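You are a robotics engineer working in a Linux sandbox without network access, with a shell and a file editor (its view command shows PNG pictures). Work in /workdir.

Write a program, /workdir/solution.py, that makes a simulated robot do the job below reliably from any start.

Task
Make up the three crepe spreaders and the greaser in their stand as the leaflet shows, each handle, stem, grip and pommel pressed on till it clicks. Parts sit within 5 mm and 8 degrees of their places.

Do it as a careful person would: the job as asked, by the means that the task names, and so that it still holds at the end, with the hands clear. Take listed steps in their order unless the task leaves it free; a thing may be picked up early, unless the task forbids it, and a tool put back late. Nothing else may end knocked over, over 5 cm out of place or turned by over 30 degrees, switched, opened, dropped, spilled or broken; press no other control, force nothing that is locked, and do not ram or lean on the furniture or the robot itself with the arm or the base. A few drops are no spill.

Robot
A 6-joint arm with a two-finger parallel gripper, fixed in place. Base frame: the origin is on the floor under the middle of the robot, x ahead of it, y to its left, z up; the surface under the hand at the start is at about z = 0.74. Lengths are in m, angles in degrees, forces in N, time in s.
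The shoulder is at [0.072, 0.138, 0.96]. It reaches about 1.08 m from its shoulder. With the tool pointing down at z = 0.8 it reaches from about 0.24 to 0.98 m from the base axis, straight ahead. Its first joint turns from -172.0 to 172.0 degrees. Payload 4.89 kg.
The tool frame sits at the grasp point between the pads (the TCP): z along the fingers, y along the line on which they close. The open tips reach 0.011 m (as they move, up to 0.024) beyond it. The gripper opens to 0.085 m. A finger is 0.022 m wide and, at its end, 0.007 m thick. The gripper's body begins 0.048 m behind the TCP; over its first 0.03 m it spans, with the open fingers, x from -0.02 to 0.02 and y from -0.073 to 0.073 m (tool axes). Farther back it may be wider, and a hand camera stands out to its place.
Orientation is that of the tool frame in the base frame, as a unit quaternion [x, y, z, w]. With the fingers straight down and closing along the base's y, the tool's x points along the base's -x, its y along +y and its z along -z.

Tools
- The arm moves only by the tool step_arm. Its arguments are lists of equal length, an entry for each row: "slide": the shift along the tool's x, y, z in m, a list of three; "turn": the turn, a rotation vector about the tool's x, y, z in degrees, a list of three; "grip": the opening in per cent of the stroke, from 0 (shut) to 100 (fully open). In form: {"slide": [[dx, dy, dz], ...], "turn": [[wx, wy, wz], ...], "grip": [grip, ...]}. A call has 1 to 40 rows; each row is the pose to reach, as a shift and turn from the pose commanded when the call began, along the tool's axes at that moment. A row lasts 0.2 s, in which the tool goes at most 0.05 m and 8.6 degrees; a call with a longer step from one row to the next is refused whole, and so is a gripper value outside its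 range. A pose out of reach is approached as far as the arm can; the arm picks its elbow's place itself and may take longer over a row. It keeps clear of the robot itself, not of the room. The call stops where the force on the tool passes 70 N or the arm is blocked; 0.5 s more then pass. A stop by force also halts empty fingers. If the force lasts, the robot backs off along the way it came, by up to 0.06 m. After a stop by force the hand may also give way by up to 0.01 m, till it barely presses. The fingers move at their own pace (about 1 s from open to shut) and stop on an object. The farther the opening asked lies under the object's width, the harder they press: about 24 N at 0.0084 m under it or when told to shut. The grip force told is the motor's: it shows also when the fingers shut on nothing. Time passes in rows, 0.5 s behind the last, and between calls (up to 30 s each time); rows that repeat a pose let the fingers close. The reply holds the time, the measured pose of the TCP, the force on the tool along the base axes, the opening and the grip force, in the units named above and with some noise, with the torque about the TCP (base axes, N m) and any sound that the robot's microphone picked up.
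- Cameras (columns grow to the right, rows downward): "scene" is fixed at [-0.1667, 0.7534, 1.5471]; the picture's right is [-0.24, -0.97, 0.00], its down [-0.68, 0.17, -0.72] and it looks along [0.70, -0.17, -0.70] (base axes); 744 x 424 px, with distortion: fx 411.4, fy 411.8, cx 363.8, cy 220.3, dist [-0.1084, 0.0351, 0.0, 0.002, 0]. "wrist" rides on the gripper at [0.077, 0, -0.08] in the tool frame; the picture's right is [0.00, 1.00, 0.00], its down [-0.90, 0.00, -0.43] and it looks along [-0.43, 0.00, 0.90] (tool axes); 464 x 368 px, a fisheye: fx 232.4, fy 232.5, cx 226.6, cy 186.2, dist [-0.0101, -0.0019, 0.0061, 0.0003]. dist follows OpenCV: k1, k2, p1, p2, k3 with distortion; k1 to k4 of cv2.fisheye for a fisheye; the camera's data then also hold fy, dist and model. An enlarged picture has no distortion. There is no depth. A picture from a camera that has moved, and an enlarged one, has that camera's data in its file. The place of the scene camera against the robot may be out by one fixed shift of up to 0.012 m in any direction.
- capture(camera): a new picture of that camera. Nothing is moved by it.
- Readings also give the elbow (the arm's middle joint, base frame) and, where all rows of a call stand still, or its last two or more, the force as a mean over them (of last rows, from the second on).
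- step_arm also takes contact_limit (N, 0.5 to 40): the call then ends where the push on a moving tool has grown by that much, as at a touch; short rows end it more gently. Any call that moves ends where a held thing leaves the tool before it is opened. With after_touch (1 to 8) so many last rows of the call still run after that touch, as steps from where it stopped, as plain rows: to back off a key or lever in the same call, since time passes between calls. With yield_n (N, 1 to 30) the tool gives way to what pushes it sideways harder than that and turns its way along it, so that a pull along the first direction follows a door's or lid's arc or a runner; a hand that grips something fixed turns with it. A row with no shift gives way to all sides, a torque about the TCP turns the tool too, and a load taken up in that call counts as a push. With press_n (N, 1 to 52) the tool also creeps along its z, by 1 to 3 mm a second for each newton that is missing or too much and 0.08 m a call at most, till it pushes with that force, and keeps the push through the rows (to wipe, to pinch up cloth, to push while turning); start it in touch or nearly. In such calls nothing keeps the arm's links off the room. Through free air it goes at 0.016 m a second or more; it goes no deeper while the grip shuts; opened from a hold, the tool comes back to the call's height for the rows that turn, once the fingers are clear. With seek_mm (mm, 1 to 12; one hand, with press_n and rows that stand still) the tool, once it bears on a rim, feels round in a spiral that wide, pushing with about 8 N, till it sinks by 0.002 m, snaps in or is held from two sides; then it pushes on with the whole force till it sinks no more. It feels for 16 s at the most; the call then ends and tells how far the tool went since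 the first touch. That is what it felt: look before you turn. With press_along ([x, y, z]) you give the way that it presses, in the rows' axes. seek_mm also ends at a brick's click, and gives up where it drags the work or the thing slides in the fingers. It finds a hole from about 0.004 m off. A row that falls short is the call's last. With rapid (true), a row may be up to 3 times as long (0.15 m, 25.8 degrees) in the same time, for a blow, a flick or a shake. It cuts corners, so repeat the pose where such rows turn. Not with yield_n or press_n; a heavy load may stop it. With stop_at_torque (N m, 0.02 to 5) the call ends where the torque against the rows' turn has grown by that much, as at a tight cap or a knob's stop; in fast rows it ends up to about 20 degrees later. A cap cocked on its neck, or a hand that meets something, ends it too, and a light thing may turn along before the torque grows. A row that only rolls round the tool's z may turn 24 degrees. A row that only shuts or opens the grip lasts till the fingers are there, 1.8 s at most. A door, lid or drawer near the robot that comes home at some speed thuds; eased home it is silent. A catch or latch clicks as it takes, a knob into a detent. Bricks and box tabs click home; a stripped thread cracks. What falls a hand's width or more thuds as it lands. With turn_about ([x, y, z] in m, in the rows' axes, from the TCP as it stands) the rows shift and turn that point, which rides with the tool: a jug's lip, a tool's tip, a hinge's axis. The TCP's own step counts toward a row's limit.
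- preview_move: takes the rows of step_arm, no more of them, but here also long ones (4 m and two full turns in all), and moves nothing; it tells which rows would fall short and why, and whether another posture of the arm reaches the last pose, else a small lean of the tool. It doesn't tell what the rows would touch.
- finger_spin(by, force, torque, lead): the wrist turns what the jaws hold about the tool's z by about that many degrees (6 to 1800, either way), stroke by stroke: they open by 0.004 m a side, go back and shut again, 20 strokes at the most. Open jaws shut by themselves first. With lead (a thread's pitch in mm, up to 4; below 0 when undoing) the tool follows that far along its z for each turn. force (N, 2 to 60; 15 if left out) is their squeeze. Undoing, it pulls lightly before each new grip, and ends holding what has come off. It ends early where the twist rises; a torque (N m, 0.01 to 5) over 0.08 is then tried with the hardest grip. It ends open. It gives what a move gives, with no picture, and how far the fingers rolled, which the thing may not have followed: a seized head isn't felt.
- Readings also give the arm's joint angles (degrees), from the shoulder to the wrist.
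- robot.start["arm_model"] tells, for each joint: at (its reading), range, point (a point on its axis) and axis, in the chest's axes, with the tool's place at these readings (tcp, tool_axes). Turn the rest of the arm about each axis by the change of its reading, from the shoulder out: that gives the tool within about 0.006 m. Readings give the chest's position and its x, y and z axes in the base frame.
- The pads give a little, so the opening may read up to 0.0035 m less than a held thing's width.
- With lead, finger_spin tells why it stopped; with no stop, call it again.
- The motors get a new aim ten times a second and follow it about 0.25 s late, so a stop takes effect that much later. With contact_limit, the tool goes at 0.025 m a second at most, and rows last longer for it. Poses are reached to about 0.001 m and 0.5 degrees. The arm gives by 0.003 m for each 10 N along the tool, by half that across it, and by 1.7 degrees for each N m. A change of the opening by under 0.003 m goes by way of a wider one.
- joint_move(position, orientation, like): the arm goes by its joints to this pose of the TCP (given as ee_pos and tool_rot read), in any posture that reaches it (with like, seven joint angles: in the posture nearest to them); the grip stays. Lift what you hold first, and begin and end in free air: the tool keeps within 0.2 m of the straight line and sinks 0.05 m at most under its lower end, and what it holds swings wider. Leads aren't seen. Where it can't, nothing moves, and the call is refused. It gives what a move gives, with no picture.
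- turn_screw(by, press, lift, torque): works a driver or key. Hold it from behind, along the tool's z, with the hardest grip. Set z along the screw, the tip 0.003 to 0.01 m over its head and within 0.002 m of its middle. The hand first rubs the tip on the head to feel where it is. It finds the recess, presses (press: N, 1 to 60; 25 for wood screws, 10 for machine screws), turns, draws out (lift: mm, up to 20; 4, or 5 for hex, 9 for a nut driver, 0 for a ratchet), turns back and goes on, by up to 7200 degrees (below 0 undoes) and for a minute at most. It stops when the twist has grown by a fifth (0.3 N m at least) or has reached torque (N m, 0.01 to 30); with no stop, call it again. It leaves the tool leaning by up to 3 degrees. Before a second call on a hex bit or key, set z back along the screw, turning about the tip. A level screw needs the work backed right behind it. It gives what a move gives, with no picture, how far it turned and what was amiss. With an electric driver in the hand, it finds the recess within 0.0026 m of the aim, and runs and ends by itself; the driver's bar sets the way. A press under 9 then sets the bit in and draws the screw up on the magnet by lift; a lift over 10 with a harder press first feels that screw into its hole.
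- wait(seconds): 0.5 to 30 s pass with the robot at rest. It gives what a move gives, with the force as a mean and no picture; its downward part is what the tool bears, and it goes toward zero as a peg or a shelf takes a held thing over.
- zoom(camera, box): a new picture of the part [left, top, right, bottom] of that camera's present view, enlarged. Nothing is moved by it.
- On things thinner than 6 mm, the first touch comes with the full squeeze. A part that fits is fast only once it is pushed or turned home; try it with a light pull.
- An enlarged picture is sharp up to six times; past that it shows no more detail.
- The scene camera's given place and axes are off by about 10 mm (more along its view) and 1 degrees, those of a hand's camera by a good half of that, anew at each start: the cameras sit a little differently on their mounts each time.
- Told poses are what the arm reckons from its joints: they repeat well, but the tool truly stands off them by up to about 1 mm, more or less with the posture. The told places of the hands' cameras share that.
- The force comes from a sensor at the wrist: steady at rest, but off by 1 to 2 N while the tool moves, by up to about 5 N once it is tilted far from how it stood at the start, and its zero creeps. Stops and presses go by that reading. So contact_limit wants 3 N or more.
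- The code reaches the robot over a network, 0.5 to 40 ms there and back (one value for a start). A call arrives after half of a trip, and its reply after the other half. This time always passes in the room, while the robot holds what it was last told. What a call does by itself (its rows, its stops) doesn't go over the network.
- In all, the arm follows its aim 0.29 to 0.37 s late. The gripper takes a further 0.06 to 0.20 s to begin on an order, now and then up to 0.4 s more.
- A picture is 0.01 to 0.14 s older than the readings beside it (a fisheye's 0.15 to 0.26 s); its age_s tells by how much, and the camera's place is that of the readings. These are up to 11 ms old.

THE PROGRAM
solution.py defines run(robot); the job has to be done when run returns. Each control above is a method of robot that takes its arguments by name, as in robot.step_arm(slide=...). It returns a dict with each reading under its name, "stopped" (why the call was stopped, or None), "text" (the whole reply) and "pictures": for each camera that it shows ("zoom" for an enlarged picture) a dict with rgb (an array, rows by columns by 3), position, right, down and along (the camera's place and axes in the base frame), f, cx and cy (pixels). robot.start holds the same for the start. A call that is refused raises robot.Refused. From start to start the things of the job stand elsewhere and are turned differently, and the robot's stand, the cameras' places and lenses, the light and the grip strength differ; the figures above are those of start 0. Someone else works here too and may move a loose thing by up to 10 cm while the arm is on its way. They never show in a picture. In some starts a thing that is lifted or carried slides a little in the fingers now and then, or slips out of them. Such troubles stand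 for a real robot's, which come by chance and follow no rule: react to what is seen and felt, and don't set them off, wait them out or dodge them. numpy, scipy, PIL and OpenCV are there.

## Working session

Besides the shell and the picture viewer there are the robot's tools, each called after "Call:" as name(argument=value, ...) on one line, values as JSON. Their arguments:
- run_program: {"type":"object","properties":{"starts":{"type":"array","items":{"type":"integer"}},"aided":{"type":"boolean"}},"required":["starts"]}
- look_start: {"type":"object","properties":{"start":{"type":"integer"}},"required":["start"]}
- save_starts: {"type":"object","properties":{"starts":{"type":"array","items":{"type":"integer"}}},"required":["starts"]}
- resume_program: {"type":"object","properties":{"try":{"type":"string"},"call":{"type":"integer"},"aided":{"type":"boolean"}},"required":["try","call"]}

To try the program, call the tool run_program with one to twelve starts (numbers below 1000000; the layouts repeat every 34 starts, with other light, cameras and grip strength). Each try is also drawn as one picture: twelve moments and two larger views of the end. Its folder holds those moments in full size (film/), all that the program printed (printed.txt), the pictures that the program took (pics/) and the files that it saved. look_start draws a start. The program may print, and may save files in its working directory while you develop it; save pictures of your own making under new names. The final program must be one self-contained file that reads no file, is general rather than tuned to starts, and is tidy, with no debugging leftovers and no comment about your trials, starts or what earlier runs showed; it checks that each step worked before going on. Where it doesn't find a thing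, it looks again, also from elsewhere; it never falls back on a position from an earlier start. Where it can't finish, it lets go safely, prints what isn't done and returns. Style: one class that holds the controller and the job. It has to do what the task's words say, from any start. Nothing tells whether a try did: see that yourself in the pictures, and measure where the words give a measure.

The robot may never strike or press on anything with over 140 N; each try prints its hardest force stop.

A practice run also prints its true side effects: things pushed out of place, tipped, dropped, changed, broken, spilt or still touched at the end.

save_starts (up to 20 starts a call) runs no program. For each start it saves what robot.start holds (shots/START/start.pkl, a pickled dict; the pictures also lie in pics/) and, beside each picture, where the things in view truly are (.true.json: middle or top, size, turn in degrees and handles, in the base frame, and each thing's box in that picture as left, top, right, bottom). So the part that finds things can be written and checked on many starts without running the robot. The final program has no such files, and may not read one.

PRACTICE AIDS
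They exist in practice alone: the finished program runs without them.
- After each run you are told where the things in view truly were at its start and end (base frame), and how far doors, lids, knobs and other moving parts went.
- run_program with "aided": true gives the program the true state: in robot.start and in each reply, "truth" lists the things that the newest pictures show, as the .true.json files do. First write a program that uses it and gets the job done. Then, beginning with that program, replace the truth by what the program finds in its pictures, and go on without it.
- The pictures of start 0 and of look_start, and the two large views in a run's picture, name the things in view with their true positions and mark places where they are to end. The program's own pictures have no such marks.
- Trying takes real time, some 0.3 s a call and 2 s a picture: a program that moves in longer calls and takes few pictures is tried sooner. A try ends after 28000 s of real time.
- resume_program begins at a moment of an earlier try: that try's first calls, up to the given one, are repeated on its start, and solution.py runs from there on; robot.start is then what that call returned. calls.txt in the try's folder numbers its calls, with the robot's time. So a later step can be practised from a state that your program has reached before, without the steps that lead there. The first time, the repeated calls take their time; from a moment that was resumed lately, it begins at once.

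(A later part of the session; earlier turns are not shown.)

Call:
run_program(starts=[0,2,3], aided=true)

```text
start 0: the program ran to its end; ended at 327 s after 217 calls; force stops 0; side effects: rz handle short is still touched; picture: runs/010_start0/film.png
truly, at the start (base frame, m): spreader stand middle [0.544, 0.544, 0.756], turned 69.0 degrees; short spreader bar middle [0.303, 0.715, 0.76], turned -71.0 degrees; medium spreader bar middle [0.392, 0.707, 0.76], turned 131.0 degrees; long spreader bar middle [0.305, 0.879, 0.76], turned -137.0 degrees; felt puck middle [0.953, 0.511, 0.754], turned 173.0 degrees; short spreader handle middle [0.86, 0.406, 0.81], turned -45.0 degrees; red grip middle [0.947, 0.303, 0.757], turned 115.0 degrees; medium spreader handle middle [0.778, 0.488, 0.822], turned -45.0 degrees; green grip middle [0.659, 0.216, 0.757], turned -118.0 degrees; long spreader handle middle [0.819, 0.447, 0.835], turned -45.0 degrees; blue grip middle [0.783, 0.288, 0.757], turned 156.0 degrees; greaser stem middle [0.904, 0.362, 0.797], turned -45.0 degrees; black pommel middle [0.705, 0.3, 0.756], turned 51.0 degrees
truly, at the end (base frame, m): spreader stand middle [0.544, 0.544, 0.756], turned 69.0 degrees; short spreader bar middle [0.497, 0.442, 0.774], turned -111.0 degrees; medium spreader bar middle [0.522, 0.504, 0.774], turned 69.0 degrees; long spreader bar middle [0.547, 0.567, 0.774], turned 69.0 degrees; felt puck middle [0.953, 0.511, 0.754], turned 173.0 degrees; short spreader handle middle [0.5, 0.345, 0.875], turned -33.0 degrees; red grip middle [0.947, 0.303, 0.757], turned 115.0 degrees; medium spreader handle middle [0.522, 0.504, 0.854], turned -30.0 degrees; green grip middle [0.659, 0.216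, 0.757], turned -118.0 degrees; long spreader handle middle [0.547, 0.567, 0.867], turned -30.0 degrees; blue grip middle [0.783, 0.288, 0.757], turned 156.0 degrees; greaser stem middle [0.904, 0.362, 0.797], turned -45.0 degrees; black pommel middle [0.705, 0.3, 0.756], turned 51.0 degrees; drilled block middle [0.841, 0.425, 0.758], turned -45.0 degrees
.82 -30.65]
[325s c215]   v73 fit short handle 0.71/136 [519.9 455.  823.9] y-29.0 l9.1 d[-2.68 -1.95  9.28] a9.0 err[ -4.49  -3.12 -23.88]
[325s c215] gauge_hold True hold [  4.65  -0.65 119.35] axis [  5.38   0.36 -57.05] cpu0.1
[325s c216]   v74 fit short bar 0.99/129 [496.9 441.  754. ] y158.8 l0.8 d[ 0.   -0.27  0.  ] a0.1 err[ 0.22 -1.08  0.04]
          fill 0.94 shown 1.00 good True
[325s c216] measure_base short handle True cpu0.0
[325s c216] insert short handle False cpu1.0
Traceback (most recent call last):
  File "solution.py", line 1446, in run
    try: _run(_Spy(robot))
         ~~~~^^^^^^^^^^^^^
  File "solution.py", line 1358, in run
    Job(robot).run()
    ~~~~~~~~~~~~~~^^
  File "solution.py", line 1349, in run
    self.install(part)
    ~~~~~~~~~~~~^^^^^^
  File "solution.py", line 1423, in _install2
    _D.mark = _D.time; _install(self, part); _D.mark = 1e9
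                       ~~~~~~~~^^^^^^^^^^^^
  File "solution.py", line 1410, in g
    t = _time.process_time(); r = f(self, *a, **k)
                                  ~^^^^^^^^^^^^^^^
  File "solution.py", line 1327, in install
    self.put_aside()
    ~~~~~~~~~~~~~~^^
  File "solution.py", line 1410, in g
    t = _time.process_time(); r = f(self, *a, **k)
                                  ~^^^^^^^^^^^^^^^
  File "solution.py", line 1309, in put_aside
    if self.held is None or self.set_down(frame(spot, turn(UP, self.azimuth(spot)))):
                            ~~~~~~~~~~~~~^^^^^^^^^^^^^^^^^^^^^^^^^^^^^^^^^^^^^^^^^^^
  File "solution.py", line 1410, in g
    t = _time.process_time(); r = f(self, *a, **k)
                                  ~^^^^^^^^^^^^^^^
  File "solution.py", line 1295, in set_down
    self.gauge_hold()
    ~~~~~~~~~~~~~~~^^
  File "solution.py", line 1410, in g
    t = _time.process_time(); r = f(self, *a, **k)
                                  ~^^^^^^^^^^^^^^^
  File "solution.py", line 1186, in gauge_hold
    view = view or self.look(np.concatenate(clouds_of(part, T)), 0.012)
                   ~~~~~~~~~^^^^^^^^^^^^^^^^^^^^^^^^^^^^^^^^^^^^^^^^^^^
  File "solution.py", line 851, in look
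    reply = self.robot.zoom(camera='wrist', box=[int(v) for v in box.ravel()])
  File "solution.py", line 1439, in call
    if getattr(_D, 'time', 0) - getattr(_D, 'mark', 1e9) > PATIENCE: raise Exception('DEV patience')
                                                                     ^^^^^^^^^^^^^^^^^^^^^^^^^^^^^^^
Exception: DEV patience
[327s c217] real 439 cpu 9 views 74

start 2: the program ran to its end; ended at 503 s after 339 calls; force stops 0; side effects: none; picture: runs/010_start2/film.png
truly, at the start (base frame, m): spreader stand middle [0.472, 0.55, 0.756], turned -41.0 degrees; short spreader bar middle [0.263, 0.478, 0.76], turned -147.0 degrees; medium spreader bar middle [0.211, 0.799, 0.76], turned -61.0 degrees; long spreader bar middle [0.267, 0.74, 0.76], turned -50.0 degrees; felt puck middle [0.678, 0.241, 0.754], turned -69.0 degrees; short spreader handle middle [0.732, 0.325, 0.81], turned -52.0 degrees; red grip middle [0.449, 0.311, 0.757], turned -24.0 degrees; medium spreader handle middle [0.661, 0.417, 0.822], turned -52.0 degrees; green grip middle [0.607, 0.203, 0.757], turned 47.0 degrees; long spreader handle middle [0.697, 0.371, 0.835], turned -52.0 degrees; blue grip middle [0.779, 0.555, 0.757], turned 105.0 degrees; greaser stem middle [0.77, 0.276, 0.797], turned -52.0 degrees; black pommel middle [0.496, 0.147, 0.756], turned -31.0 degrees
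truly, at the end (base frame, m): spreader stand middle [0.472, 0.55, 0.756], turned -41.0 degrees; short spreader bar middle [0.391, 0.627, 0.774], turned 139.0 degrees; medium spreader bar middle [0.441, 0.584, 0.774], turned -41.0 degrees; long spreader bar middle [0.492, 0.539, 0.774], turned -41.0 degrees; felt puck middle [0.675, 0.246, 0.754], turned -68.0 degrees; short spreader handle middle [0.391, 0.627, 0.842], turned 18.0 degrees; red grip middle [0.39, 0.627, 0.895], turned 47.0 degrees; medium spreader handle middle [0.441, 0.584, 0.854], turned -56.0 degrees; green grip middle [0.441, 0.584, 0.92], turned 43.0 degrees; long spreader handle middle [0.492, 0.54, 0.867], turned -34.0 degrees; blue grip middle [0.493, 0.54, 0.945], turned 116.0 degrees; greaser stem middle [0.77, 0.276, 0.797], turned -52.0 degrees; black pommel middle [0.496, 0.147, 0.756], turned -31.0 degrees; drilled block middle [0.716, 0.346, 0.758], turned -52.0 degrees
, 0.7, 0.4] w 0.0493 stopped in row 1: the held thing left the tool; the commanded pose is  
The felt puck slipped out of the fingers.
[490s c329] pick felt puck False cpu0.2
[493s c332]   v108 fit felt puck 1.00/220 [676.6 247.8 740.1] y-0.0 l0.1 d[-0.06 -0.05  0.26] a0.1 err[1.64 1.84 0.07]
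          fill 0.98 shown 1.00 good True
[493s c332] survey  cpu0.3
[493s c332] plan_move felt puck cost 0.1 pick [676.7 247.9 773.8] y-172.5 l179.9 put [548.1 489.5 794.7] y-168.9 l180.0 cpu0.0
[497s c335]   v110 fit felt puck 1.00/220 [676.3 247.3 740.8] y-0.0 l0.1 d[-0.31 -0.49  0.77] a0.0 err[1.32 1.35 0.84]
          fill 0.98 shown 1.00 good True
Traceback (most recent call last):
  File "solution.py", line 1446, in run
    try: _run(_Spy(robot))
         ~~~~^^^^^^^^^^^^^
  File "solution.py", line 1358, in run
    Job(robot).run()
    ~~~~~~~~~~~~~~^^
  File "solution.py", line 1349, in run
    self.install(part)
    ~~~~~~~~~~~~^^^^^^
  File "solution.py", line 1423, in _install2
    _D.mark = _D.time; _install(self, part); _D.mark = 1e9
                       ~~~~~~~~^^^^^^^^^^^^
  File "solution.py", line 1410, in g
    t = _time.process_time(); r = f(self, *a, **k)
                                  ~^^^^^^^^^^^^^^^
  File "solution.py", line 1317, in install
    if not self.pick(part, plan.pick):
           ~~~~~~~~~^^^^^^^^^^^^^^^^^
  File "solution.py", line 1410, in g
    t = _time.process_time(); r = f(self, *a, **k)
                                  ~^^^^^^^^^^^^^^^
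  File "solution.py", line 1174, in pick
    self.fingers(0.046 if part.kind == 'puck' else 0.0)
    ~~~~~~~~~~~~^^^^^^^^^^^^^^^^^^^^^^^^^^^^^^^^^^^^^^^
  File "solution.py", line 630, in fingers
    self.follow([self.T])
    ~~~~~~~~~~~^^^^^^^^^^
  File "solution.py", line 609, in follow
    reply = self.note(self.robot.step_arm(slide=rows[:count, :3, 3].tolist(), turn=turns[:count].tolist(),
                      ~~~~~~~~~~~~~~~~~~~^^^^^^^^^^^^^^^^^^^^^^^^^^^^^^^^^^^^^^^^^^^^^^^^^^^^^^^^^^^^^^^^^
  File "solution.py", line 1439, in call
    if getattr(_D, 'time', 0) - getattr(_D, 'mark', 1e9) > PATIENCE: raise Exception('DEV patience')
                                                                     ^^^^^^^^^^^^^^^^^^^^^^^^^^^^^^^
Exception: DEV patience
[503s c339] real 638 cpu 13 views 110

start 3: the program ran to its end; ended at 571 s after 361 calls; force stops 0; side effects: none; picture: runs/010_start3/film.png
truly, at the start (base frame, m): spreader stand middle [0.505, 0.467, 0.756], turned 42.0 degrees; short spreader bar middle [0.443, 0.823, 0.76], turned -138.0 degrees; medium spreader bar middle [0.54, 0.774, 0.76], turned 129.0 degrees; long spreader bar middle [0.281, 0.731, 0.76], turned 46.0 degrees; felt puck middle [0.885, 0.527, 0.754], turned 45.0 degrees; short spreader handle middle [0.842, 0.405, 0.81], turned -50.0 degrees; red grip middle [0.688, 0.38, 0.757], turned 20.0 degrees; medium spreader handle middle [0.768, 0.494, 0.822], turned -50.0 degrees; green grip middle [0.964, 0.535, 0.757], turned 86.0 degrees; long spreader handle middle [0.805, 0.449, 0.835], turned -50.0 degrees; blue grip middle [0.551, 0.271, 0.757], turned -51.0 degrees; greaser stem middle [0.882, 0.357, 0.797], turned -50.0 degrees; black pommel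 middle [0.592, 0.671, 0.756], turned -46.0 degrees
truly, at the end (base frame, m): spreader stand middle [0.505, 0.467, 0.756], turned 42.0 degrees; short spreader bar middle [0.417, 0.396, 0.774], turned 42.0 degrees; medium spreader bar middle [0.468, 0.441, 0.774], turned 42.0 degrees; long spreader bar middle [0.516, 0.486, 0.774], turned -138.0 degrees; felt puck middle [0.886, 0.527, 0.754], turned 45.0 degrees; short spreader handle middle [0.417, 0.396, 0.842], turned -36.0 degrees; red grip middle [0.417, 0.396, 0.895], turned 32.0 degrees; medium spreader handle middle [0.468, 0.44, 0.854], turned -41.0 degrees; green grip middle [0.468, 0.44, 0.92], turned 159.0 degrees; long spreader handle middle [0.516, 0.486, 0.867], turned -41.0 degrees; blue grip middle [0.516, 0.486, 0.945], turned -33.0 degrees; greaser stem middle [0.882, 0.357, 0.797], turned -50.0 degrees; black pommel middle [0.592, 0.671, 0.756], turned -46.0 degrees; drilled block middle [0.826, 0.425, 0.758], turned -50.0 degrees; spreader leaflet middle [0.679, 0.926, 0.873], turned -42.0 degrees
] pick felt puck False cpu0.3
[563s c355] survey  cpu0.0
[563s c355] plan_move felt puck None cpu0.3
[563s c355] plan_move felt puck cost 0.1 pick [699.5 391.4 772.6] y-156.0 l180.0 put [572.7 536.5 794.2] y-175.8 l180.0 cpu0.0
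[563s c355] plan_move felt puck cost 1.6 pick [883.  528.  773.8] y-150.0 l164.0 put [698.1 390.8 772.4] y-156.0 l164.0 cpu0.1
[565s c358]   v119 fit felt puck 0.80/220 [884.9 528.4 740.2] y0.0 l0.1 d[ 0.49 -0.38 -0.08] a0.0 err[-1.13  0.39  0.18]
          fill 0.88 shown 1.00 good True
Traceback (most recent call last):
  File "solution.py", line 1446, in run
    try: _run(_Spy(robot))
         ~~~~^^^^^^^^^^^^^
  File "solution.py", line 1358, in run
    Job(robot).run()
    ~~~~~~~~~~~~~~^^
  File "solution.py", line 1349, in run
    self.install(part)
    ~~~~~~~~~~~~^^^^^^
  File "solution.py", line 1423, in _install2
    _D.mark = _D.time; _install(self, part); _D.mark = 1e9
                       ~~~~~~~~^^^^^^^^^^^^
  File "solution.py", line 1410, in g
    t = _time.process_time(); r = f(self, *a, **k)
                                  ~^^^^^^^^^^^^^^^
  File "solution.py", line 1317, in install
    if not self.pick(part, plan.pick):
           ~~~~~~~~~^^^^^^^^^^^^^^^^^
  File "solution.py", line 1410, in g
    t = _time.process_time(); r = f(self, *a, **k)
                                  ~^^^^^^^^^^^^^^^
  File "solution.py", line 1180, in pick
    self.slide(raised(moved, HOVER), 0.01)
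    ~~~~~~~~~~^^^^^^^^^^^^^^^^^^^^^^^^^^^^
  File "solution.py", line 619, in slide
    return self.follow(between(self.T, goal, [*np.arange(1, count + 1) / count] + [1] * rest), **options)
           ~~~~~~~~~~~^^^^^^^^^^^^^^^^^^^^^^^^^^^^^^^^^^^^^^^^^^^^^^^^^^^^^^^^^^^^^^^^^^^^^^^^^^^^^^^^^^^
  File "solution.py", line 609, in follow
    reply = self.note(self.robot.step_arm(slide=rows[:count, :3, 3].tolist(), turn=turns[:count].tolist(),
                      ~~~~~~~~~~~~~~~~~~~^^^^^^^^^^^^^^^^^^^^^^^^^^^^^^^^^^^^^^^^^^^^^^^^^^^^^^^^^^^^^^^^^
  File "solution.py", line 1439, in call
    if getattr(_D, 'time', 0) - getattr(_D, 'mark', 1e9) > PATIENCE: raise Exception('DEV patience')
                                                                     ^^^^^^^^^^^^^^^^^^^^^^^^^^^^^^^
Exception: DEV patience
[571s c361] real 725 cpu 19 views 119
```

```bash
cd /workdir; cat > lg.sh <<'EOF'
#!/bin/bash
# lg.sh run start from_time to_time
f=$(ls -d /workdir/runs/$(printf %03d $1)_start$2)/printed.txt
grep -E "^\[|^[A-Z]" $f | grep -vE "\] (survey|measure_base|install|insert) .*(True|  )cpu" | sed -e 's/stopped in row \([0-9]*\): the force on the tool changed.*aske*/TOUCH r\1/' -e 's/ cpu[0-9.]*$//' -e 's/  */ /g' | awk -v a=${3:-0} -v b=${4:-99999} '{ if (match($0,/^\[[0-9]+s/)) t=substr($0,2,RLENGTH-2)+0; if (t>=a && t<=b) print }' | cut -c1-150
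EOF
chmod +x lg.sh; ./lg.sh 10 0 185 312
```

```text
[185s c118] pick long handle True
[185s c119] v52 fit long handle 0.81/127 [820.2 446.9 797.5] y-45.0 l0.2 d[0.04 0.14 0.27] a0.5 err[ 0.92 -1.07 0.46]
[185s c119] gauge_hold True hold [ -0.66 -0.27 171.56] axis [ 0.45 -0.02 -57.3 ]
[191s c121] v53 fit long handle 0.83/127 [562. 578.1 815.4] y-28.5 l0.2 d[ 0. -0.26 0.19] a0.2 err[ 0.26 -1.09 0.44]
[191s c121] gauge_hold True hold [ -0.58 -0.32 171.22] axis [ 0.57 0.02 -57.3 ]
[191s c122] v54 fit long bar 1.00/126 [547.1 565.3 754.1] y159.0 l0.7 d[ 0. -0.74 -0.13] a0.2 err[ 1.27 -1.46 0.06]
[191s c122] measure_base long handle True
[198s c128] [548. 566.9 960.9] y-141.3 l179.7 F [0.5, 0.0, 0.5] w 0.0127 TOUCH r9 
[201s c129] [548.6 567.4 956.4] y-141.4 l179.3 F [0.2, -0.4, 0.5] w 0.0127 TOUCH r9 
[204s c130] [548.4 565.8 944.2] y-141.2 l179.6 F [-0.4, 0.5, 16.4] w 0.0127 snap
[204s c130] press long handle True off [ 0.37 -0.7 -7.07]
[204s c130] insert long handle True
[208s c133] v55 fit long handle 0.99/207 [547.2 565.4 780.1] y159.0 l0.3 d[ 0.31 -0.25 0.09] a0.3 err[ 0.63 -0.65 0.14]
[208s c133] confirm long handle True
[208s c133] survey 
[208s c133] plan_move medium handle cost 0.3 pick [778.6 487.8 894.5] y-157.5 l180.0 put [522.9 503.8 927.4] y-141.2 l180.0
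[212s c136] v57 fit medium handle 0.96/188 [777.2 487.3 747.7] y-45.0 l0.5 d[-0.78 -0.2 0.21] a0.5 err[-0.14 -0.44 0.23]
[218s c139] pick medium handle True
[218s c140] v58 fit medium handle 0.83/126 [778.8 487.4 797.6] y-45.0 l0.3 d[ 0.16 -0.26 0.3 ] a0.8 err[ 0.42 -0.6 0.14]
[218s c140] gauge_hold True hold [ -0.42 -0.58 146.88] axis [ 0.53 0.15 -57.3 ]
[221s c142] v59 fit medium handle 0.58/126 [539. 515.7 815.8] y-28.9 l0.2 d[-0.13 -0.18 0.22] a0.2 err[ 0.81 -1.26 0.34]
[221s c142] v59 fit medium handle 0.60/126 [538.9 515.6 816.5] y-28.9 l0.2 d[-0.32 -0.29 0.91] a0.2 err[ 0.62 -1.37 1.03]
[221s c142] v59 fit medium handle 0.69/138 [541. 517. 807.6] y-28.9 l2.1 d[-0.3 -0.32 -8.07] a2.2 err[ 0.65 -1.4 -7.95]
[221s c142] gauge_hold False hold [ -0.42 -0.58 146.88] axis [ 0.53 0.15 -57.3 ]
[221s c143] v60 fit medium bar 1.00/128 [522.9 503.3 754.3] y158.9 l0.9 d[ 0.27 -0.14 -0.16] a0.3 err[ 1.1 -0.47 0.26]
[221s c143] measure_base medium handle True
[227s c147] [523.6 504.6 936.2] y-141.4 l179.5 F [0.3, -0.1, -0.3] w 0.0127 TOUCH r8 
[229s c148] [524.6 505.2 931. ] y-141.4 l179.5 F [0.6, 0.0, -0.2] w 0.0127 TOUCH r9 
[232s c149] [523.8 504.6 920.3] y-141.5 l179.5 F [-0.2, -0.7, 16.9] w 0.0127 snap
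[232s c149] press medium handle True off [ 0.03 0.28 -6.84]
[232s c149] insert medium handle True
[236s c152] v61 fit medium handle 0.88/206 [522.4 503.6 780.3] y158.9 l0.2 d[-0.43 0.08 0.07] a0.2 err[ 0.73 -0.33 0.83]
[236s c152] confirm medium handle True
[236s c152] survey 
[236s c152] plan_move short handle cost 1.0 pick [859.5 405.2 869.5] y-165.0 l172.1 put [496.1 440.7 902.3] y-149.1 l172.0
[241s c155] v63 fit short handle 1.00/183 [859.9 405. 747.8] y-45.0 l0.5 d[-0.42 -0.28 0.18] a0.4 err[ 0.39 -0.78 -0.2 ]
[249s c160] pick short handle True
[249s c161] v64 fit short handle 0.84/128 [860.5 405.7 797.4] y-45.0 l0.7 d[-0.63 -0.74 0.34] a1.2 err[-0.12 -0.64 0.44]
[249s c161] gauge_hold True hold [ 13.96 0.02 120.75] axis [ -6.62 -0.02 -56.92]
[253s c163] v65 fit short handle 0.65/128 [514.8 451.1 813.7] y-29.2 l0.1 d[-0.08 0.16 0.07] a0.1 err[-0.28 -1.03 0.72]
[253s c163] v65 fit short handle 0.65/127 [514.7 451. 813.9] y-29.2 l0.1 d[-0.1 0.15 0.27] a0.1 err[-0.3 -1.04 0.92]
[253s c163] v65 fit short handle 0.75/139 [517.8 452.5 805.5] y-29.2 l3.0 d[ 0.11 0.25 -8.25] a3.0 err[-0.09 -0.93 -7.6 ]
[253s c163] gauge_hold True hold [ 11.64 -0.28 129.07] axis [ -3.67 0.14 -57.18]
[253s c164] v66 fit short bar 0.98/130 [497.1 441.5 754.2] y158.6 l0.7 d[ 0.07 0.11 -0.12] a0.3 err[ 0.32 -0.51 0.24]
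[253s c164] measure_base short handle True
[261s c170] [500.8 443.7 915.6] y-149.5 l176.3 F [-0.2, -0.2, -0.1] w 0.0127 TOUCH r10 
[263s c171] [501.3 443.7 915.5] y-149.5 l176.3 F [-0.2, -0.1, 1.2] w 0.0127 TOUCH r5 
[269s c173] press short handle False off [ 0.11 0.65 -20.39]
[273s c176] v67 fit short handle 0.51/148 [513.2 450.3 813.2] y-28.7 l0.7 d[-1.02 -0.51 -0.63] a0.6 err[ -2.25 -2.21 -33.77]
[273s c176] v67 fit short handle 0.66/137 [521.6 455.2 819.2] y-28.9 l7.3 d[-0.06 0. 4.87] a7.4 err[ -1.29 -1.69 -28.27]
[273s c176] v67 fit short handle 0.67/132 [520. 454.3 824.3] y-28.9 l7.6 d[-1.98 -1.07 9.9 ] a7.7 err[ -3.21 -2.77 -23.24]
[273s c176] gauge_hold False hold [ 11.64 -0.28 129.07] axis [ -3.67 0.14 -57.18]
[273s c177] v68 fit short bar 0.99/129 [496.9 441.2 754.2] y158.8 l0.7 d[-0.22 -0.26 -0.04] a0.2 err[ 0.1 -0.77 0.2 ]
[273s c177] measure_base short handle True
[286s c186] press short handle False off [ 0.04 0.21 -19.85]
[290s c189] v69 fit short handle 0.47/146 [513.4 450.7 814.6] y-28.7 l0.5 d[-0.8 -0.66 -0.29] a1.0 err[ -2.35 -1.82 -33.36]
[290s c189] v69 fit short handle 0.54/136 [522.9 456.3 817.2] y-28.9 l7.7 d[1.11 0.41 1.68] a7.2 err[ -0.44 -0.74 -31.4 ]
[290s c189] v69 fit short handle 0.67/135 [521.8 455.8 820.8] y-29.1 l9.9 d[-1.99 -1.33 4.96] a9.4 err[ -3.54 -2.48 -28.12]
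[290s c189] gauge_hold False hold [ 11.64 -0.28 129.07] axis [ -3.67 0.14 -57.18]
[290s c190] v70 fit short bar 0.99/129 [496.8 441. 754.1] y158.8 l0.8 d[-0.02 -0.22 -0.08] a0.1 err[ 0.08 -0.99 0.11]
[290s c190] measure_base short handle True
[303s c199] press short handle False off [ -0.04 0.13 -19.86]
[307s c202] v71 fit short handle 0.47/147 [514.2 450.4 814. ] y-28.7 l0.6 d[-0.38 -0.47 0.07] a0.9 err[ -1.53 -2.09 -33. ]
[307s c202] v71 fit short handle 0.60/138 [522.9 455.6 817.2] y-29.0 l8.1 d[0.45 0.01 2.69] a7.7 err[ -0.7 -1.62 -30.38]
[307s c202] v71 fit short handle 0.64/135 [523.4 455.9 817.3] y-29.1 l9.6 d[-0.47 -0.53 2.54] a9.2 err[ -1.62 -2.15 -30.52]
[307s c202] gauge_hold False hold [ 11.64 -0.28 129.07] axis [ -3.67 0.14 -57.18]
[307s c203] v72 fit short bar 0.98/129 [496.9 441.2 754. ] y158.8 l0.9 d[ 0.15 0.18 -0.08] a0.1 err[ 0.22 -0.81 0.04]
[307s c203] measure_base short handle True
```

```bash
cd /workdir; ./lg.sh 10 2 170 470 | grep -vE "survey|confirm|insert|measure_base|plan_move" | cut -c1-130; echo; ./lg.sh 10 3 170 510 | grep -E "TOUCH|snap|press|pick|left|False"
```

```text
[170s c111] v48 fit long handle 0.93/192 [697. 372.1 748.4] y-52.8 l0.1 d[-1.92 -1.26 0.14] a0.4 err[0.06 1.04 0.35]
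[178s c116] pick long handle True
[178s c117] v49 fit long handle 0.76/126 [697.6 372.1 798.6] y-53.0 l0.4 d[ 0.15 -0.19 0.24] a0.5 err[1.01 1.06 0.6 ]
[178s c117] gauge_hold True hold [ -0.1 0.31 171.78] axis [ 0.43 -0.03 -57.3 ]
[183s c119] v50 fit long handle 0.52/127 [505.5 550.2 816. ] y-34.1 l0.8 d[-0.41 -0.69 -0.06] a0.7 err[-0.82 0.09 0.96]
[183s c119] v50 fit long handle 0.73/116 [478.7 528.4 820.3] y-34.4 l10.5 d[-15.78 -13.27 2.82] a10.4 err[-16.2 -12.49 3.85]
[183s c119] gauge_hold True hold [ 36.39 1.25 167.42] axis [ -9.95 -0.31 -56.43]
[183s c120] v51 fit long bar 1.00/116 [492. 541.3 755.4] y48.6 l0.8 d[0.78 1.74 0.03] a0.1 err[0.31 1.28 1.36]
[191s c126] [498.4 544.8 964.3] y-139.1 l169.7 F [0.9, 1.2, 0.7] w 0.0123 TOUCH r6 
[192s c127] [498.5 545.4 964.4] y-139.1 l169.7 F [1.3, 0.9, 2.3] w 0.0123 TOUCH r6 
[192s c127] press long handle False off [ 0.75 -0.04 11.84]
[195s c130] v52 fit long handle 0.32/147 [508.2 554.5 816. ] y-34.0 l0.2 d[ 0.61 -0.18 0.01] a0.3 err[-15.03 -12.51 0.03]
[195s c130] v52 fit long handle 0.63/140 [482.8 533.7 818.2] y-34.2 l9.0 d[-14.08 -12.28 1.08] a8.9 err[-29.72 -24.61 1.1 ]
[195s c130] v52 fit long handle 0.64/137 [481.7 532.6 818.2] y-34.2 l9.7 d[-14.45 -12.68 0.99] a9.6 err[-30.09 -25.01 1.01]
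[195s c130] gauge_hold False hold [ 36.39 1.25 167.42] axis [ -9.95 -0.31 -56.43]
[195s c131] v53 fit long bar 1.00/186 [491.7 541.6 755.4] y48.7 l0.8 d[-0.36 0.32 0.06] a0.2 err[-0.05 1.61 1.42]
[202s c137] [496.8 545.8 964.6] y-138.9 l169.8 F [1.0, 1.3, 1.0] w 0.0123 TOUCH r7 
[204s c138] [497.3 545.8 964.5] y-139.0 l169.8 F [1.1, 1.0, 1.2] w 0.0123 TOUCH r5 
[204s c138] press long handle False off [-0.07 -0.02 11.88]
[207s c141] v54 fit long handle 0.33/147 [507.1 554. 815.5] y-33.5 l0.3 d[ 0.81 0.41 -0. ] a0.5 err[-15.06 -12.66 0.47]
[207s c141] v54 fit long handle 0.66/142 [482.9 534. 816.5] y-33.8 l9.4 d[-12.46 -10.63 -0.19] a8.8 err[-28.33 -23.7 0.29]
[207s c141] v54 fit long handle 0.68/138 [480.7 531.7 816.5] y-33.9 l10.9 d[-13.12 -11.36 -0.52] a10.3 err[-28.99 -24.43 -0.04]
[207s c141] gauge_hold False hold [ 36.39 1.25 167.42] axis [ -9.95 -0.31 -56.43]
[207s c142] v55 fit long bar 1.00/184 [491.7 541.6 755.5] y48.7 l0.9 d[0.04 0.06 0.06] a0.1 err[-0.01 1.66 1.49]
[214s c148] [497.2 546.3 964.4] y-138.9 l170.2 F [0.9, 1.2, 1.0] w 0.0123 TOUCH r7 
[216s c149] [497.1 545.3 964.3] y-139.1 l169.8 F [1.8, 1.9, 2.1] w 0.0123 TOUCH r5 
[216s c149] press long handle False off [-0.3 -0.59 11.62]
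[218s c152] v56 fit long handle 0.33/145 [507.9 555.3 815.5] y-34.0 l0.4 d[ 0.89 0.09 -0.01] a0.5 err[-15.59 -12.79 0.52]
[218s c152] v56 fit long handle 0.66/143 [485.6 536.9 816.2] y-34.2 l7.9 d[-11.79 -10.41 -0.21] a7.8 err[-28.27 -23.3 0.32]
[218s c152] v56 fit long handle 0.67/142 [484.3 535.5 816.2] y-34.2 l8.8 d[-12.23 -10.9 -0.33] a8.6 err[-28.71 -23.79 0.19]
[218s c152] gauge_hold False hold [ 36.39 1.25 167.42] axis [ -9.95 -0.31 -56.43]
[218s c153] v57 fit long bar 1.00/186 [491.9 541.4 755.6] y48.7 l1.0 d[ 0.2 -0.18 0.07] a0.1 err[0.18 1.48 1.55]
[225s c159] [497.1 545.9 964.3] y-138.4 l169.6 F [1.9, 1.5, 1.1] w 0.0123 TOUCH r6 
[227s c160] [497.6 545.9 964.3] y-138.9 l169.8 F [1.1, 0.8, 1.6] w 0.0123 TOUCH r6 
[227s c160] press long handle False off [-0.01 0.18 11.55]
[230s c163] v58 fit long handle 0.31/143 [510.9 554.4 814.9] y-34.0 l1.0 d[1.15 0.76 0.01] a0.8 err[-14.61 -11.6 -0.08]
[230s c163] v58 fit long handle 0.81/124 [539. 577.6 809.5] y-34.2 l11.3 d[17.11 13.86 -7.11] a11.2 err[ 1.35 1.5 -7.21]
[230s c163] gauge_hold True hold [ -1.29 -0. 179.67] axis [ 1.27 0.06 -57.29]
[230s c164] v59 fit long bar 1.00/205 [491.8 541.5 755.6] y48.7 l1.0 d[-0.06 0.16 0.07] a0.1 err[0.12 1.64 1.62]
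[239s c170] [494.8 542.9 961.5] y-138.9 l178.4 F [1.6, 0.1, -0.1] w 0.0123 TOUCH r14 
[243s c172] [494.7 544.1 950.9] y-139.4 l179.1 F [2.0, 0.4, 18.5] w 0.0123 snap
[243s c172] press long handle True off [ 0.33 0.79 -10.37]
[246s c175] v60 fit long handle 0.48/204 [492.7 541.1 781.7] y48.7 l0.8 d[-0.64 -1.03 0.04] a0.8 err[-1.41 -0.34 1.65]
[246s c175] v60 fit long handle 0.61/206 [493.2 541.5 781.6] y48.7 l0.5 d[ 1.31 0.53 -0. ] a0.5 err[0.53 1.21 1.62]
[250s c178] v62 fit medium handle 0.89/188 [661.8 418.1 748.3] y-52.8 l0.2 d[-1.82 -2.17 0.09] a0.5 err[0.62 0.88 0.81]
[257s c182] pick medium handle True
[257s c183] v63 fit medium handle 0.74/121 [661.7 418.1 798.6] y-52.8 l0.4 d[-0.31 0.11 0.15] a0.3 err[0.21 0.79 1.06]
[257s c183] gauge_hold True hold [ -1.1 -0.09 146.65] axis [ 0.58 0.14 -57.3 ]
[263s c185] v64 fit medium handle 0.75/120 [460.6 590.7 815.6] y-56.2 l0.4 d[-0.56 -0.07 0.44] a0.2 err[0.03 0.82 1.08]
[263s c185] gauge_hold True hold [ -0.87 -0.07 145.91] axis [ 0.78 0.13 -57.29]
[263s c186] v65 fit medium bar 1.00/118 [441.8 585.4 755.5] y48.6 l1.0 d[ 0.69 1.44 -0.09] a0.2 err[0.17 1.51 1.49]
[271s c192] [443.4 585.8 937.1] y-161.7 l179.2 F [0.8, 0.0, 0.3] w 0.0123 TOUCH r8 
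[273s c193] [444.2 585.9 932. ] y-161.8 l179.3 F [1.5, 0.5, 0.0] w 0.0123 TOUCH r9 
[276s c194] [442.9 585.8 921.3] y-161.5 l179.4 F [1.0, -0.9, 19.1] w 0.0123 snap
[276s c194] press medium handle True off [-0.52 0.17 -6.1 ]
[280s c197] v66 fit medium handle 0.62/207 [442. 585.5 781.6] y48.6 l0.1 d[-0.21 0.02 0.09] a0.1 err[0.06 0.55 2.08]
[286s c200] v68 fit short handle 0.85/182 [732.4 326.1 748.4] y-52.8 l0.4 d[-1.17 -0.57 0.17] a0.1 err[0.77 1.13 0.38]
[293s c204] pick short handle True
[293s c205] v69 fit short handle 0.75/122 [733.5 326.8 799. ] y-52.8 l0.8 d[-0.3 0.62 0.44] a1.2 err[0.66 0.65 1.02]
[293s c205] gauge_hold True hold [ -1.83 -0.03 121.57] axis [ 1.15 0.07 -57.29]
[299s c207] v70 fit short handle 0.79/122 [391.6 646.9 816.3] y18.8 l0.2 d[ 0.26 -0.4 0.17] a0.2 err[-0.31 0.04 1.3 ]
[299s c207] gauge_hold True hold [ -1.8 0.07 121.08] axis [ 1.14 0.11 -57.29]
[299s c208] v71 fit short bar 0.98/130 [389.8 628. 755.1] y48.8 l1.0 d[-0.59 -0.27 -0.1 ] a0.2 err[0.17 1.15 1.1 ]
[306s c214] [389.8 628.9 912.2] y-94.5 l178.9 F [1.6, 0.8, 0.4] w 0.0129 TOUCH r8 
[309s c215] [391. 629.1 907. ] y-93.9 l178.8 F [1.7, 0.5, 0.2] w 0.0129 TOUCH r9 
[312s c216] [390.5 629.5 895.3] y-94.3 l178.9 F [0.4, 0.4, 17.3] w 0.0129 snap
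[312s c216] press short handle True off [-0.09 0.73 -6.9 ]
[316s c219] v72 fit short handle 0.89/206 [390.7 628. 781.1] y48.8 l0.3 d[0.45 0.09 0.01] a0.3 err[-0.29 0.27 1.11]
[322s c222] v74 fit blue grip 1.00/220 [780. 556.4 739.7] y-0.0 l0.3 d[ 0.92 1.38 -0.06] a0.2 err[ 0.91 1.39 -0.59]
[329s c226] pick blue grip True
[329s c227] v75 fit blue grip 1.00/105 [780.4 557.4 789.7] y-0.0 l0.8 d[ 0.15 0.72 -0.29] a0.6 err[ 1.16 1.22 -0.58]
[329s c227] gauge_hold True hold [-0.27 0.42 30.57] axis [ 0.6 -0.21 -57.3 ]
[333s c229] v76 fit blue grip 1.00/104 [494.1 541.4 990.4] y11.1 l0.2 d[ 0.11 -0.1 -0.35] a0.0 err[ 1.09 1.32 -0.88]
[333s c229] gauge_hold True hold [-0.2 0.44 30.57] axis [ 0.55 -0.26 -57.3 ]
[333s c230] v77 fit long handle 0.72/174 [493. 541.5 781.7] y48.7 l0.3 d[-0.39 -0.34 0.07] a0.3 err[0.14 0.87 1.69]
[343s c235] [494.3 542.1 958. ] y-138.7 l179.6 F [0.9, 1.1, 0.8] w 0.022 TOUCH r23 snap
[343s c235] press blue grip True off [ 0.76 0.13 -2.26]
[346s c238] v78 fit blue grip 1.00/220 [493.2 541.5 929.5] y48.7 l1.9 d[-0.49 -0.99 -0.16] a1.9 err[-0.22 0.15 1.27]
[352s c241] v80 fit green grip 1.00/220 [608.9 204.4 739.7] y-0.0 l0.3 d[ 0.33 -0.16 -0.11] a0.2 err[ 1.82 1.37 -0.6 ]
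[358s c244] pick green grip True
[358s c245] v81 fit green grip 0.98/114 [609.2 204.7 789.4] y-0.1 l0.6 d[ 0.63 0.25 -0.22] a0.6 err[ 2.06 0.62 -0.82]
[358s c245] gauge_hold True hold [-0.23 0.42 31.15] axis [ 0.44 -0.24 -57.3 ]
[365s c247] v82 fit green grip 1.00/112 [441.8 585.9 966.2] y-3.9 l0.3 d[-0.59 0.13 0.12] a0.2 err[ 0.78 0.78 -1.08]
[365s c247] gauge_hold True hold [ 0.01 0.45 30.84] axis [ 0.67 -0.27 -57.3 ]
[365s c248] v83 fit medium handle 0.76/184 [441.4 585.6 781.7] y48.6 l0.2 d[-0.45 0.12 0.09] a0.1 err[-0.39 0.67 2.17]
[375s c254] [442.3 585.8 933.8] y-176.3 l179.1 F [1.4, 0.4, -0.2] w 0.0227 TOUCH r23 snap
[375s c254] press green grip True off [ 0.18 0.36 -1.71]
[378s c257] v84 fit green grip 1.00/220 [441.5 585.3 904.5] y48.6 l1.7 d[-0.71 -0.47 -0.15] a1.7 err[0.02 1.25 1.27]
[384s c260] v86 fit red grip 1.00/220 [449.8 312.8 739.7] y-0.0 l0.2 d[-0.75 -1.36 -0.01] a0.1 err[ 0.79 1.7 -0.54]
[393s c266] pick red grip True
[393s c267] v87 fit red grip 0.98/113 [450.2 312.8 788.8] y0.0 l0.8 d[ 0.56 -0.02 -0.73] a0.6 err[ 1.04 1.69 -1.46]
[393s c267] gauge_hold True hold [-0.88 0.42 31.36] axis [ 0.45 -0.08 -57.3 ]
[399s c269] v88 fit red grip 0.97/115 [391.3 628.3 940.2] y71.5 l0.2 d[ 0.51 -0.43 -0.45] a0.2 err[ 0.36 1.25 -1.06]
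[399s c269] gauge_hold True hold [-0.97 0.42 31.46] axis [ 0.34 -0.21 -57.3 ]
[399s c270] v89 fit short handle 0.86/200 [390.9 627.7 781.2] y48.8 l0.3 d[ 0.14 -0.31 0.07] a0.1 err[-0.16 0.96 1.18]
[410s c276] [390.7 627.9 908.9] y-86.6 l179.7 F [1.0, 1.9, 0.6] w 0.0227 TOUCH r23 snap
[410s c276] press red grip True off [-0.47 0.54 -1.74]
[413s c279] v90 fit red grip 0.98/220 [390.6 628.1 879. ] y48.8 l2.0 d[-0.27 -0.58 -0.22] a2.0 err[0.55 0.54 0.7 ]
[421s c282] v92 fit felt puck 1.00/220 [679.1 242.3 740.7] y0.0 l0.1 d[ 1.44 -1.44 0.64] a0.0 err[1.06 1.25 0.71]
[429s c287] pick felt puck False
[430s c290] v94 fit felt puck 1.00/220 [678.6 243. 740.9] y0.0 l0.1 d[-0.49 0.69 0.18] a0.0 err[0.57 0.94 0.9 ]
[437s c294] [678.2 243.2 774.2] y-172.3 l179.7 F [2.2, 0.3, 1.5] w 0.0479 stopped in row 1: the held thing left the tool; the comm
[441s c296] pick felt puck False
[442s c299] v96 fit felt puck 1.00/220 [677.5 244. 741.1] y0.0 l0.1 d[-1.03 1.01 0.21] a0.0 err[0.54 0.94 1.11]
[451s c304] pick felt puck False
[452s c307] v98 fit felt puck 1.00/220 [677.6 244.3 741.1] y0.0 l0.1 d[0.04 0.32 0.01] a0.0 err[1.58 1.27 1.12]
[459s c310] [677.5 244.6 825.6] y-172.4 l179.5 F [1.8, -0.1, -0.2] w 0.0441 stopped in row 7: the held thing left the tool; the co
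The felt puck slipped out of the fingers.
[459s c310] pick felt puck False
[463s c313] v100 fit felt puck 1.00/220 [677.8 246.5 740.1] y-0.0 l0.1 d[-0.06 -0.06 0.28] a0.1 err[1.79 1.48 0.09]
[467s c316] v102 fit felt puck 1.00/220 [677.5 246.3 740.8] y-0.0 l0.1 d[-0.3 -0.22 0.75] a0.0 err[1.5 1.27 0.84]

[173s c99] pick medium bar True
[188s c109] [466.4 442.1 801.6] y131.7 l179.6 F [0.2, -0.1, 0.5] w 0.0181 TOUCH r15 
[189s c110] [466.4 442.1 801.6] y131.7 l179.6 F [0.5, 0.2, 0.4] w 0.0181 TOUCH r3 
[189s c110] press medium bar False off [0.04 0.22 3.2 ]
[202s c120] [466.3 441.7 801.5] y131.7 l179.7 F [-0.6, -0.2, 0.0] w 0.0181 TOUCH r17 
[202s c120] press medium bar True off [ 0.17 -0.24 0.48]
[205s c123] plan_move short bar cost 0.6 pick [442.5 824.4 784.9] y-48.2 l179.8 put [415.7 397.1 799.7] y131.8 l180.0
[222s c131] pick short bar True
[243s c142] [416.3 397. 799.1] y131.7 l179.4 F [-0.1, -0.1, -0.2] w 0.0181 TOUCH r16 
[243s c142] press short bar True off [-0.09 -0. 0.47]
[246s c145] plan_move long handle cost 0.3 pick [804.7 451. 919.3] y-155.1 l179.9 put [516.5 485.2 952.7] y-145.9 l180.0
[260s c154] pick long handle True
[271s c164] [516.7 484.9 963.6] y-145.8 l179.2 F [0.1, -0.2, -0.3] w 0.0125 TOUCH r7 
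[274s c165] [516.9 486.2 955.1] y-145.7 l179.5 F [-0.2, -0.3, -0.2] w 0.0125 TOUCH r11 
[277s c166] [516. 484.8 946.8] y-145.8 l179.6 F [0.2, -0.2, 19.4] w 0.0125 snap
[277s c166] press long handle True off [-0.31 -0.26 -5.17]
[280s c169] plan_move medium handle cost 0.3 pick [767.1 495.6 894.4] y-155.1 l179.9 put [466.4 441.4 927.6] y-145.9 l180.0
[295s c179] pick medium handle True
[308s c189] [466.1 441.8 939.7] y-145.6 l179.2 F [0.3, 0.1, -0.1] w 0.0125 TOUCH r5 
[309s c190] [466.6 442. 939.5] y-145.6 l179.9 F [0.9, -0.4, 0.5] w 0.0125 TOUCH r5 
[309s c190] press medium handle False off [-0.25 0.49 13.05]
[320s c200] [466.5 441.2 934.6] y-146.0 l179.2 F [0.4, -0.3, -1.4] w 0.0125 TOUCH r9 
[322s c201] [466.4 441.4 930. ] y-145.6 l179.2 F [-0.3, -0.3, -0.3] w 0.0125 TOUCH r8 
[325s c202] [467.2 442. 924.8] y-145.6 l178.8 F [1.2, 0.1, -0.4] w 0.0125 TOUCH r12 snap
[325s c202] press medium handle True off [ 0.69 0.6 -1.37]
[328s c205] plan_move short handle cost 0.3 pick [842. 406.2 869.3] y-162.6 l179.9 put [416.4 397.1 902.5] y-145.8 l180.0
[341s c212] pick short handle True
[348s c215] gauge_hold False hold [ -2.33 -0.13 121.68] axis [ 1.36 -0.14 -57.28]
[356s c222] [416.8 397.1 910.3] y-145.8 l178.6 F [0.6, 0.2, -1.0] w 0.0127 TOUCH r9 
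[358s c223] [417.3 398. 905.6] y-145.8 l178.6 F [0.1, 0.3, -0.5] w 0.0127 TOUCH r8 
[361s c224] [417.5 398.2 895.7] y-145.3 l179.0 F [-0.5, 0.7, 20.0] w 0.0127 snap
[361s c224] press short handle True off [ 0.87 0.65 -6.17]
[365s c227] plan_move blue grip cost 0.1 pick [550.9 271.9 769.6] y-165.0 l179.9 put [515.3 484.9 959.3] y-145.7 l180.0
[379s c236] pick blue grip True
[394s c246] [515.6 485.4 955.6] y-145.4 l179.7 F [1.1, 0.0, -0.6] w 0.0224 TOUCH r23 snap
[394s c246] press blue grip True off [ 0.85 -0.1 -2.15]
[397s c249] plan_move green grip cost 5.6 pick [957.6 531.4 771.5] y37.5 l141.0 put [468.3 435.5 935.8] y109.4 l141.0
[417s c257] pick green grip True
[438s c268] [468.7 434.6 934.5] y109.7 l140.9 F [-0.3, 0.3, -1.5] w 0.0228 TOUCH r23 snap
[438s c268] press green grip True off [-0.25 -0.62 -0.48]
[442s c271] plan_move red grip cost 0.1 pick [687. 380.8 769.5] y-157.5 l179.8 put [415.7 396.7 909. ] y-145.5 l180.0
[461s c281] pick red grip True
[477s c291] [416.3 396.6 907.3] y-145.6 l179.7 F [-0.5, 0.1, 0.6] w 0.0228 TOUCH r23 snap
[477s c291] press red grip True off [ 0.97 -0.2 -1.85]
[480s c294] plan_move felt puck cost 0.1 pick [699.5 391.4 772.6] y-156.0 l180.0 put [572.7 536.5 794.2] y-175.8 l180.0
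[480s c294] plan_move felt puck cost 1.6 pick [883.3 526.4 772.5] y-150.0 l164.0 put [698.1 390.8 772.4] y-156.0 l164.0
[497s c303] pick felt puck False
[497s c303] plan_move felt puck cost 0.1 pick [699.5 391.4 772.6] y-156.0 l180.0 put [572.7 536.5 794.2] y-175.8 l180.0
[497s c303] plan_move felt puck cost 1.6 pick [882.6 526.7 773.5] y-150.0 l164.0 put [698.1 390.8 772.4] y-156.0 l164.0
[510s c314] pick felt puck False
[510s c314] plan_move felt puck cost 0.1 pick [699.5 391.4 772.6] y-156.0 l180.0 put [572.7 536.5 794.2] y-175.8 l180.0
[510s c314] plan_move felt puck cost 1.6 pick [882.4 527.2 773.6] y-150.0 l164.0 put [698.1 390.8 772.4] y-156.0 l164.0
```

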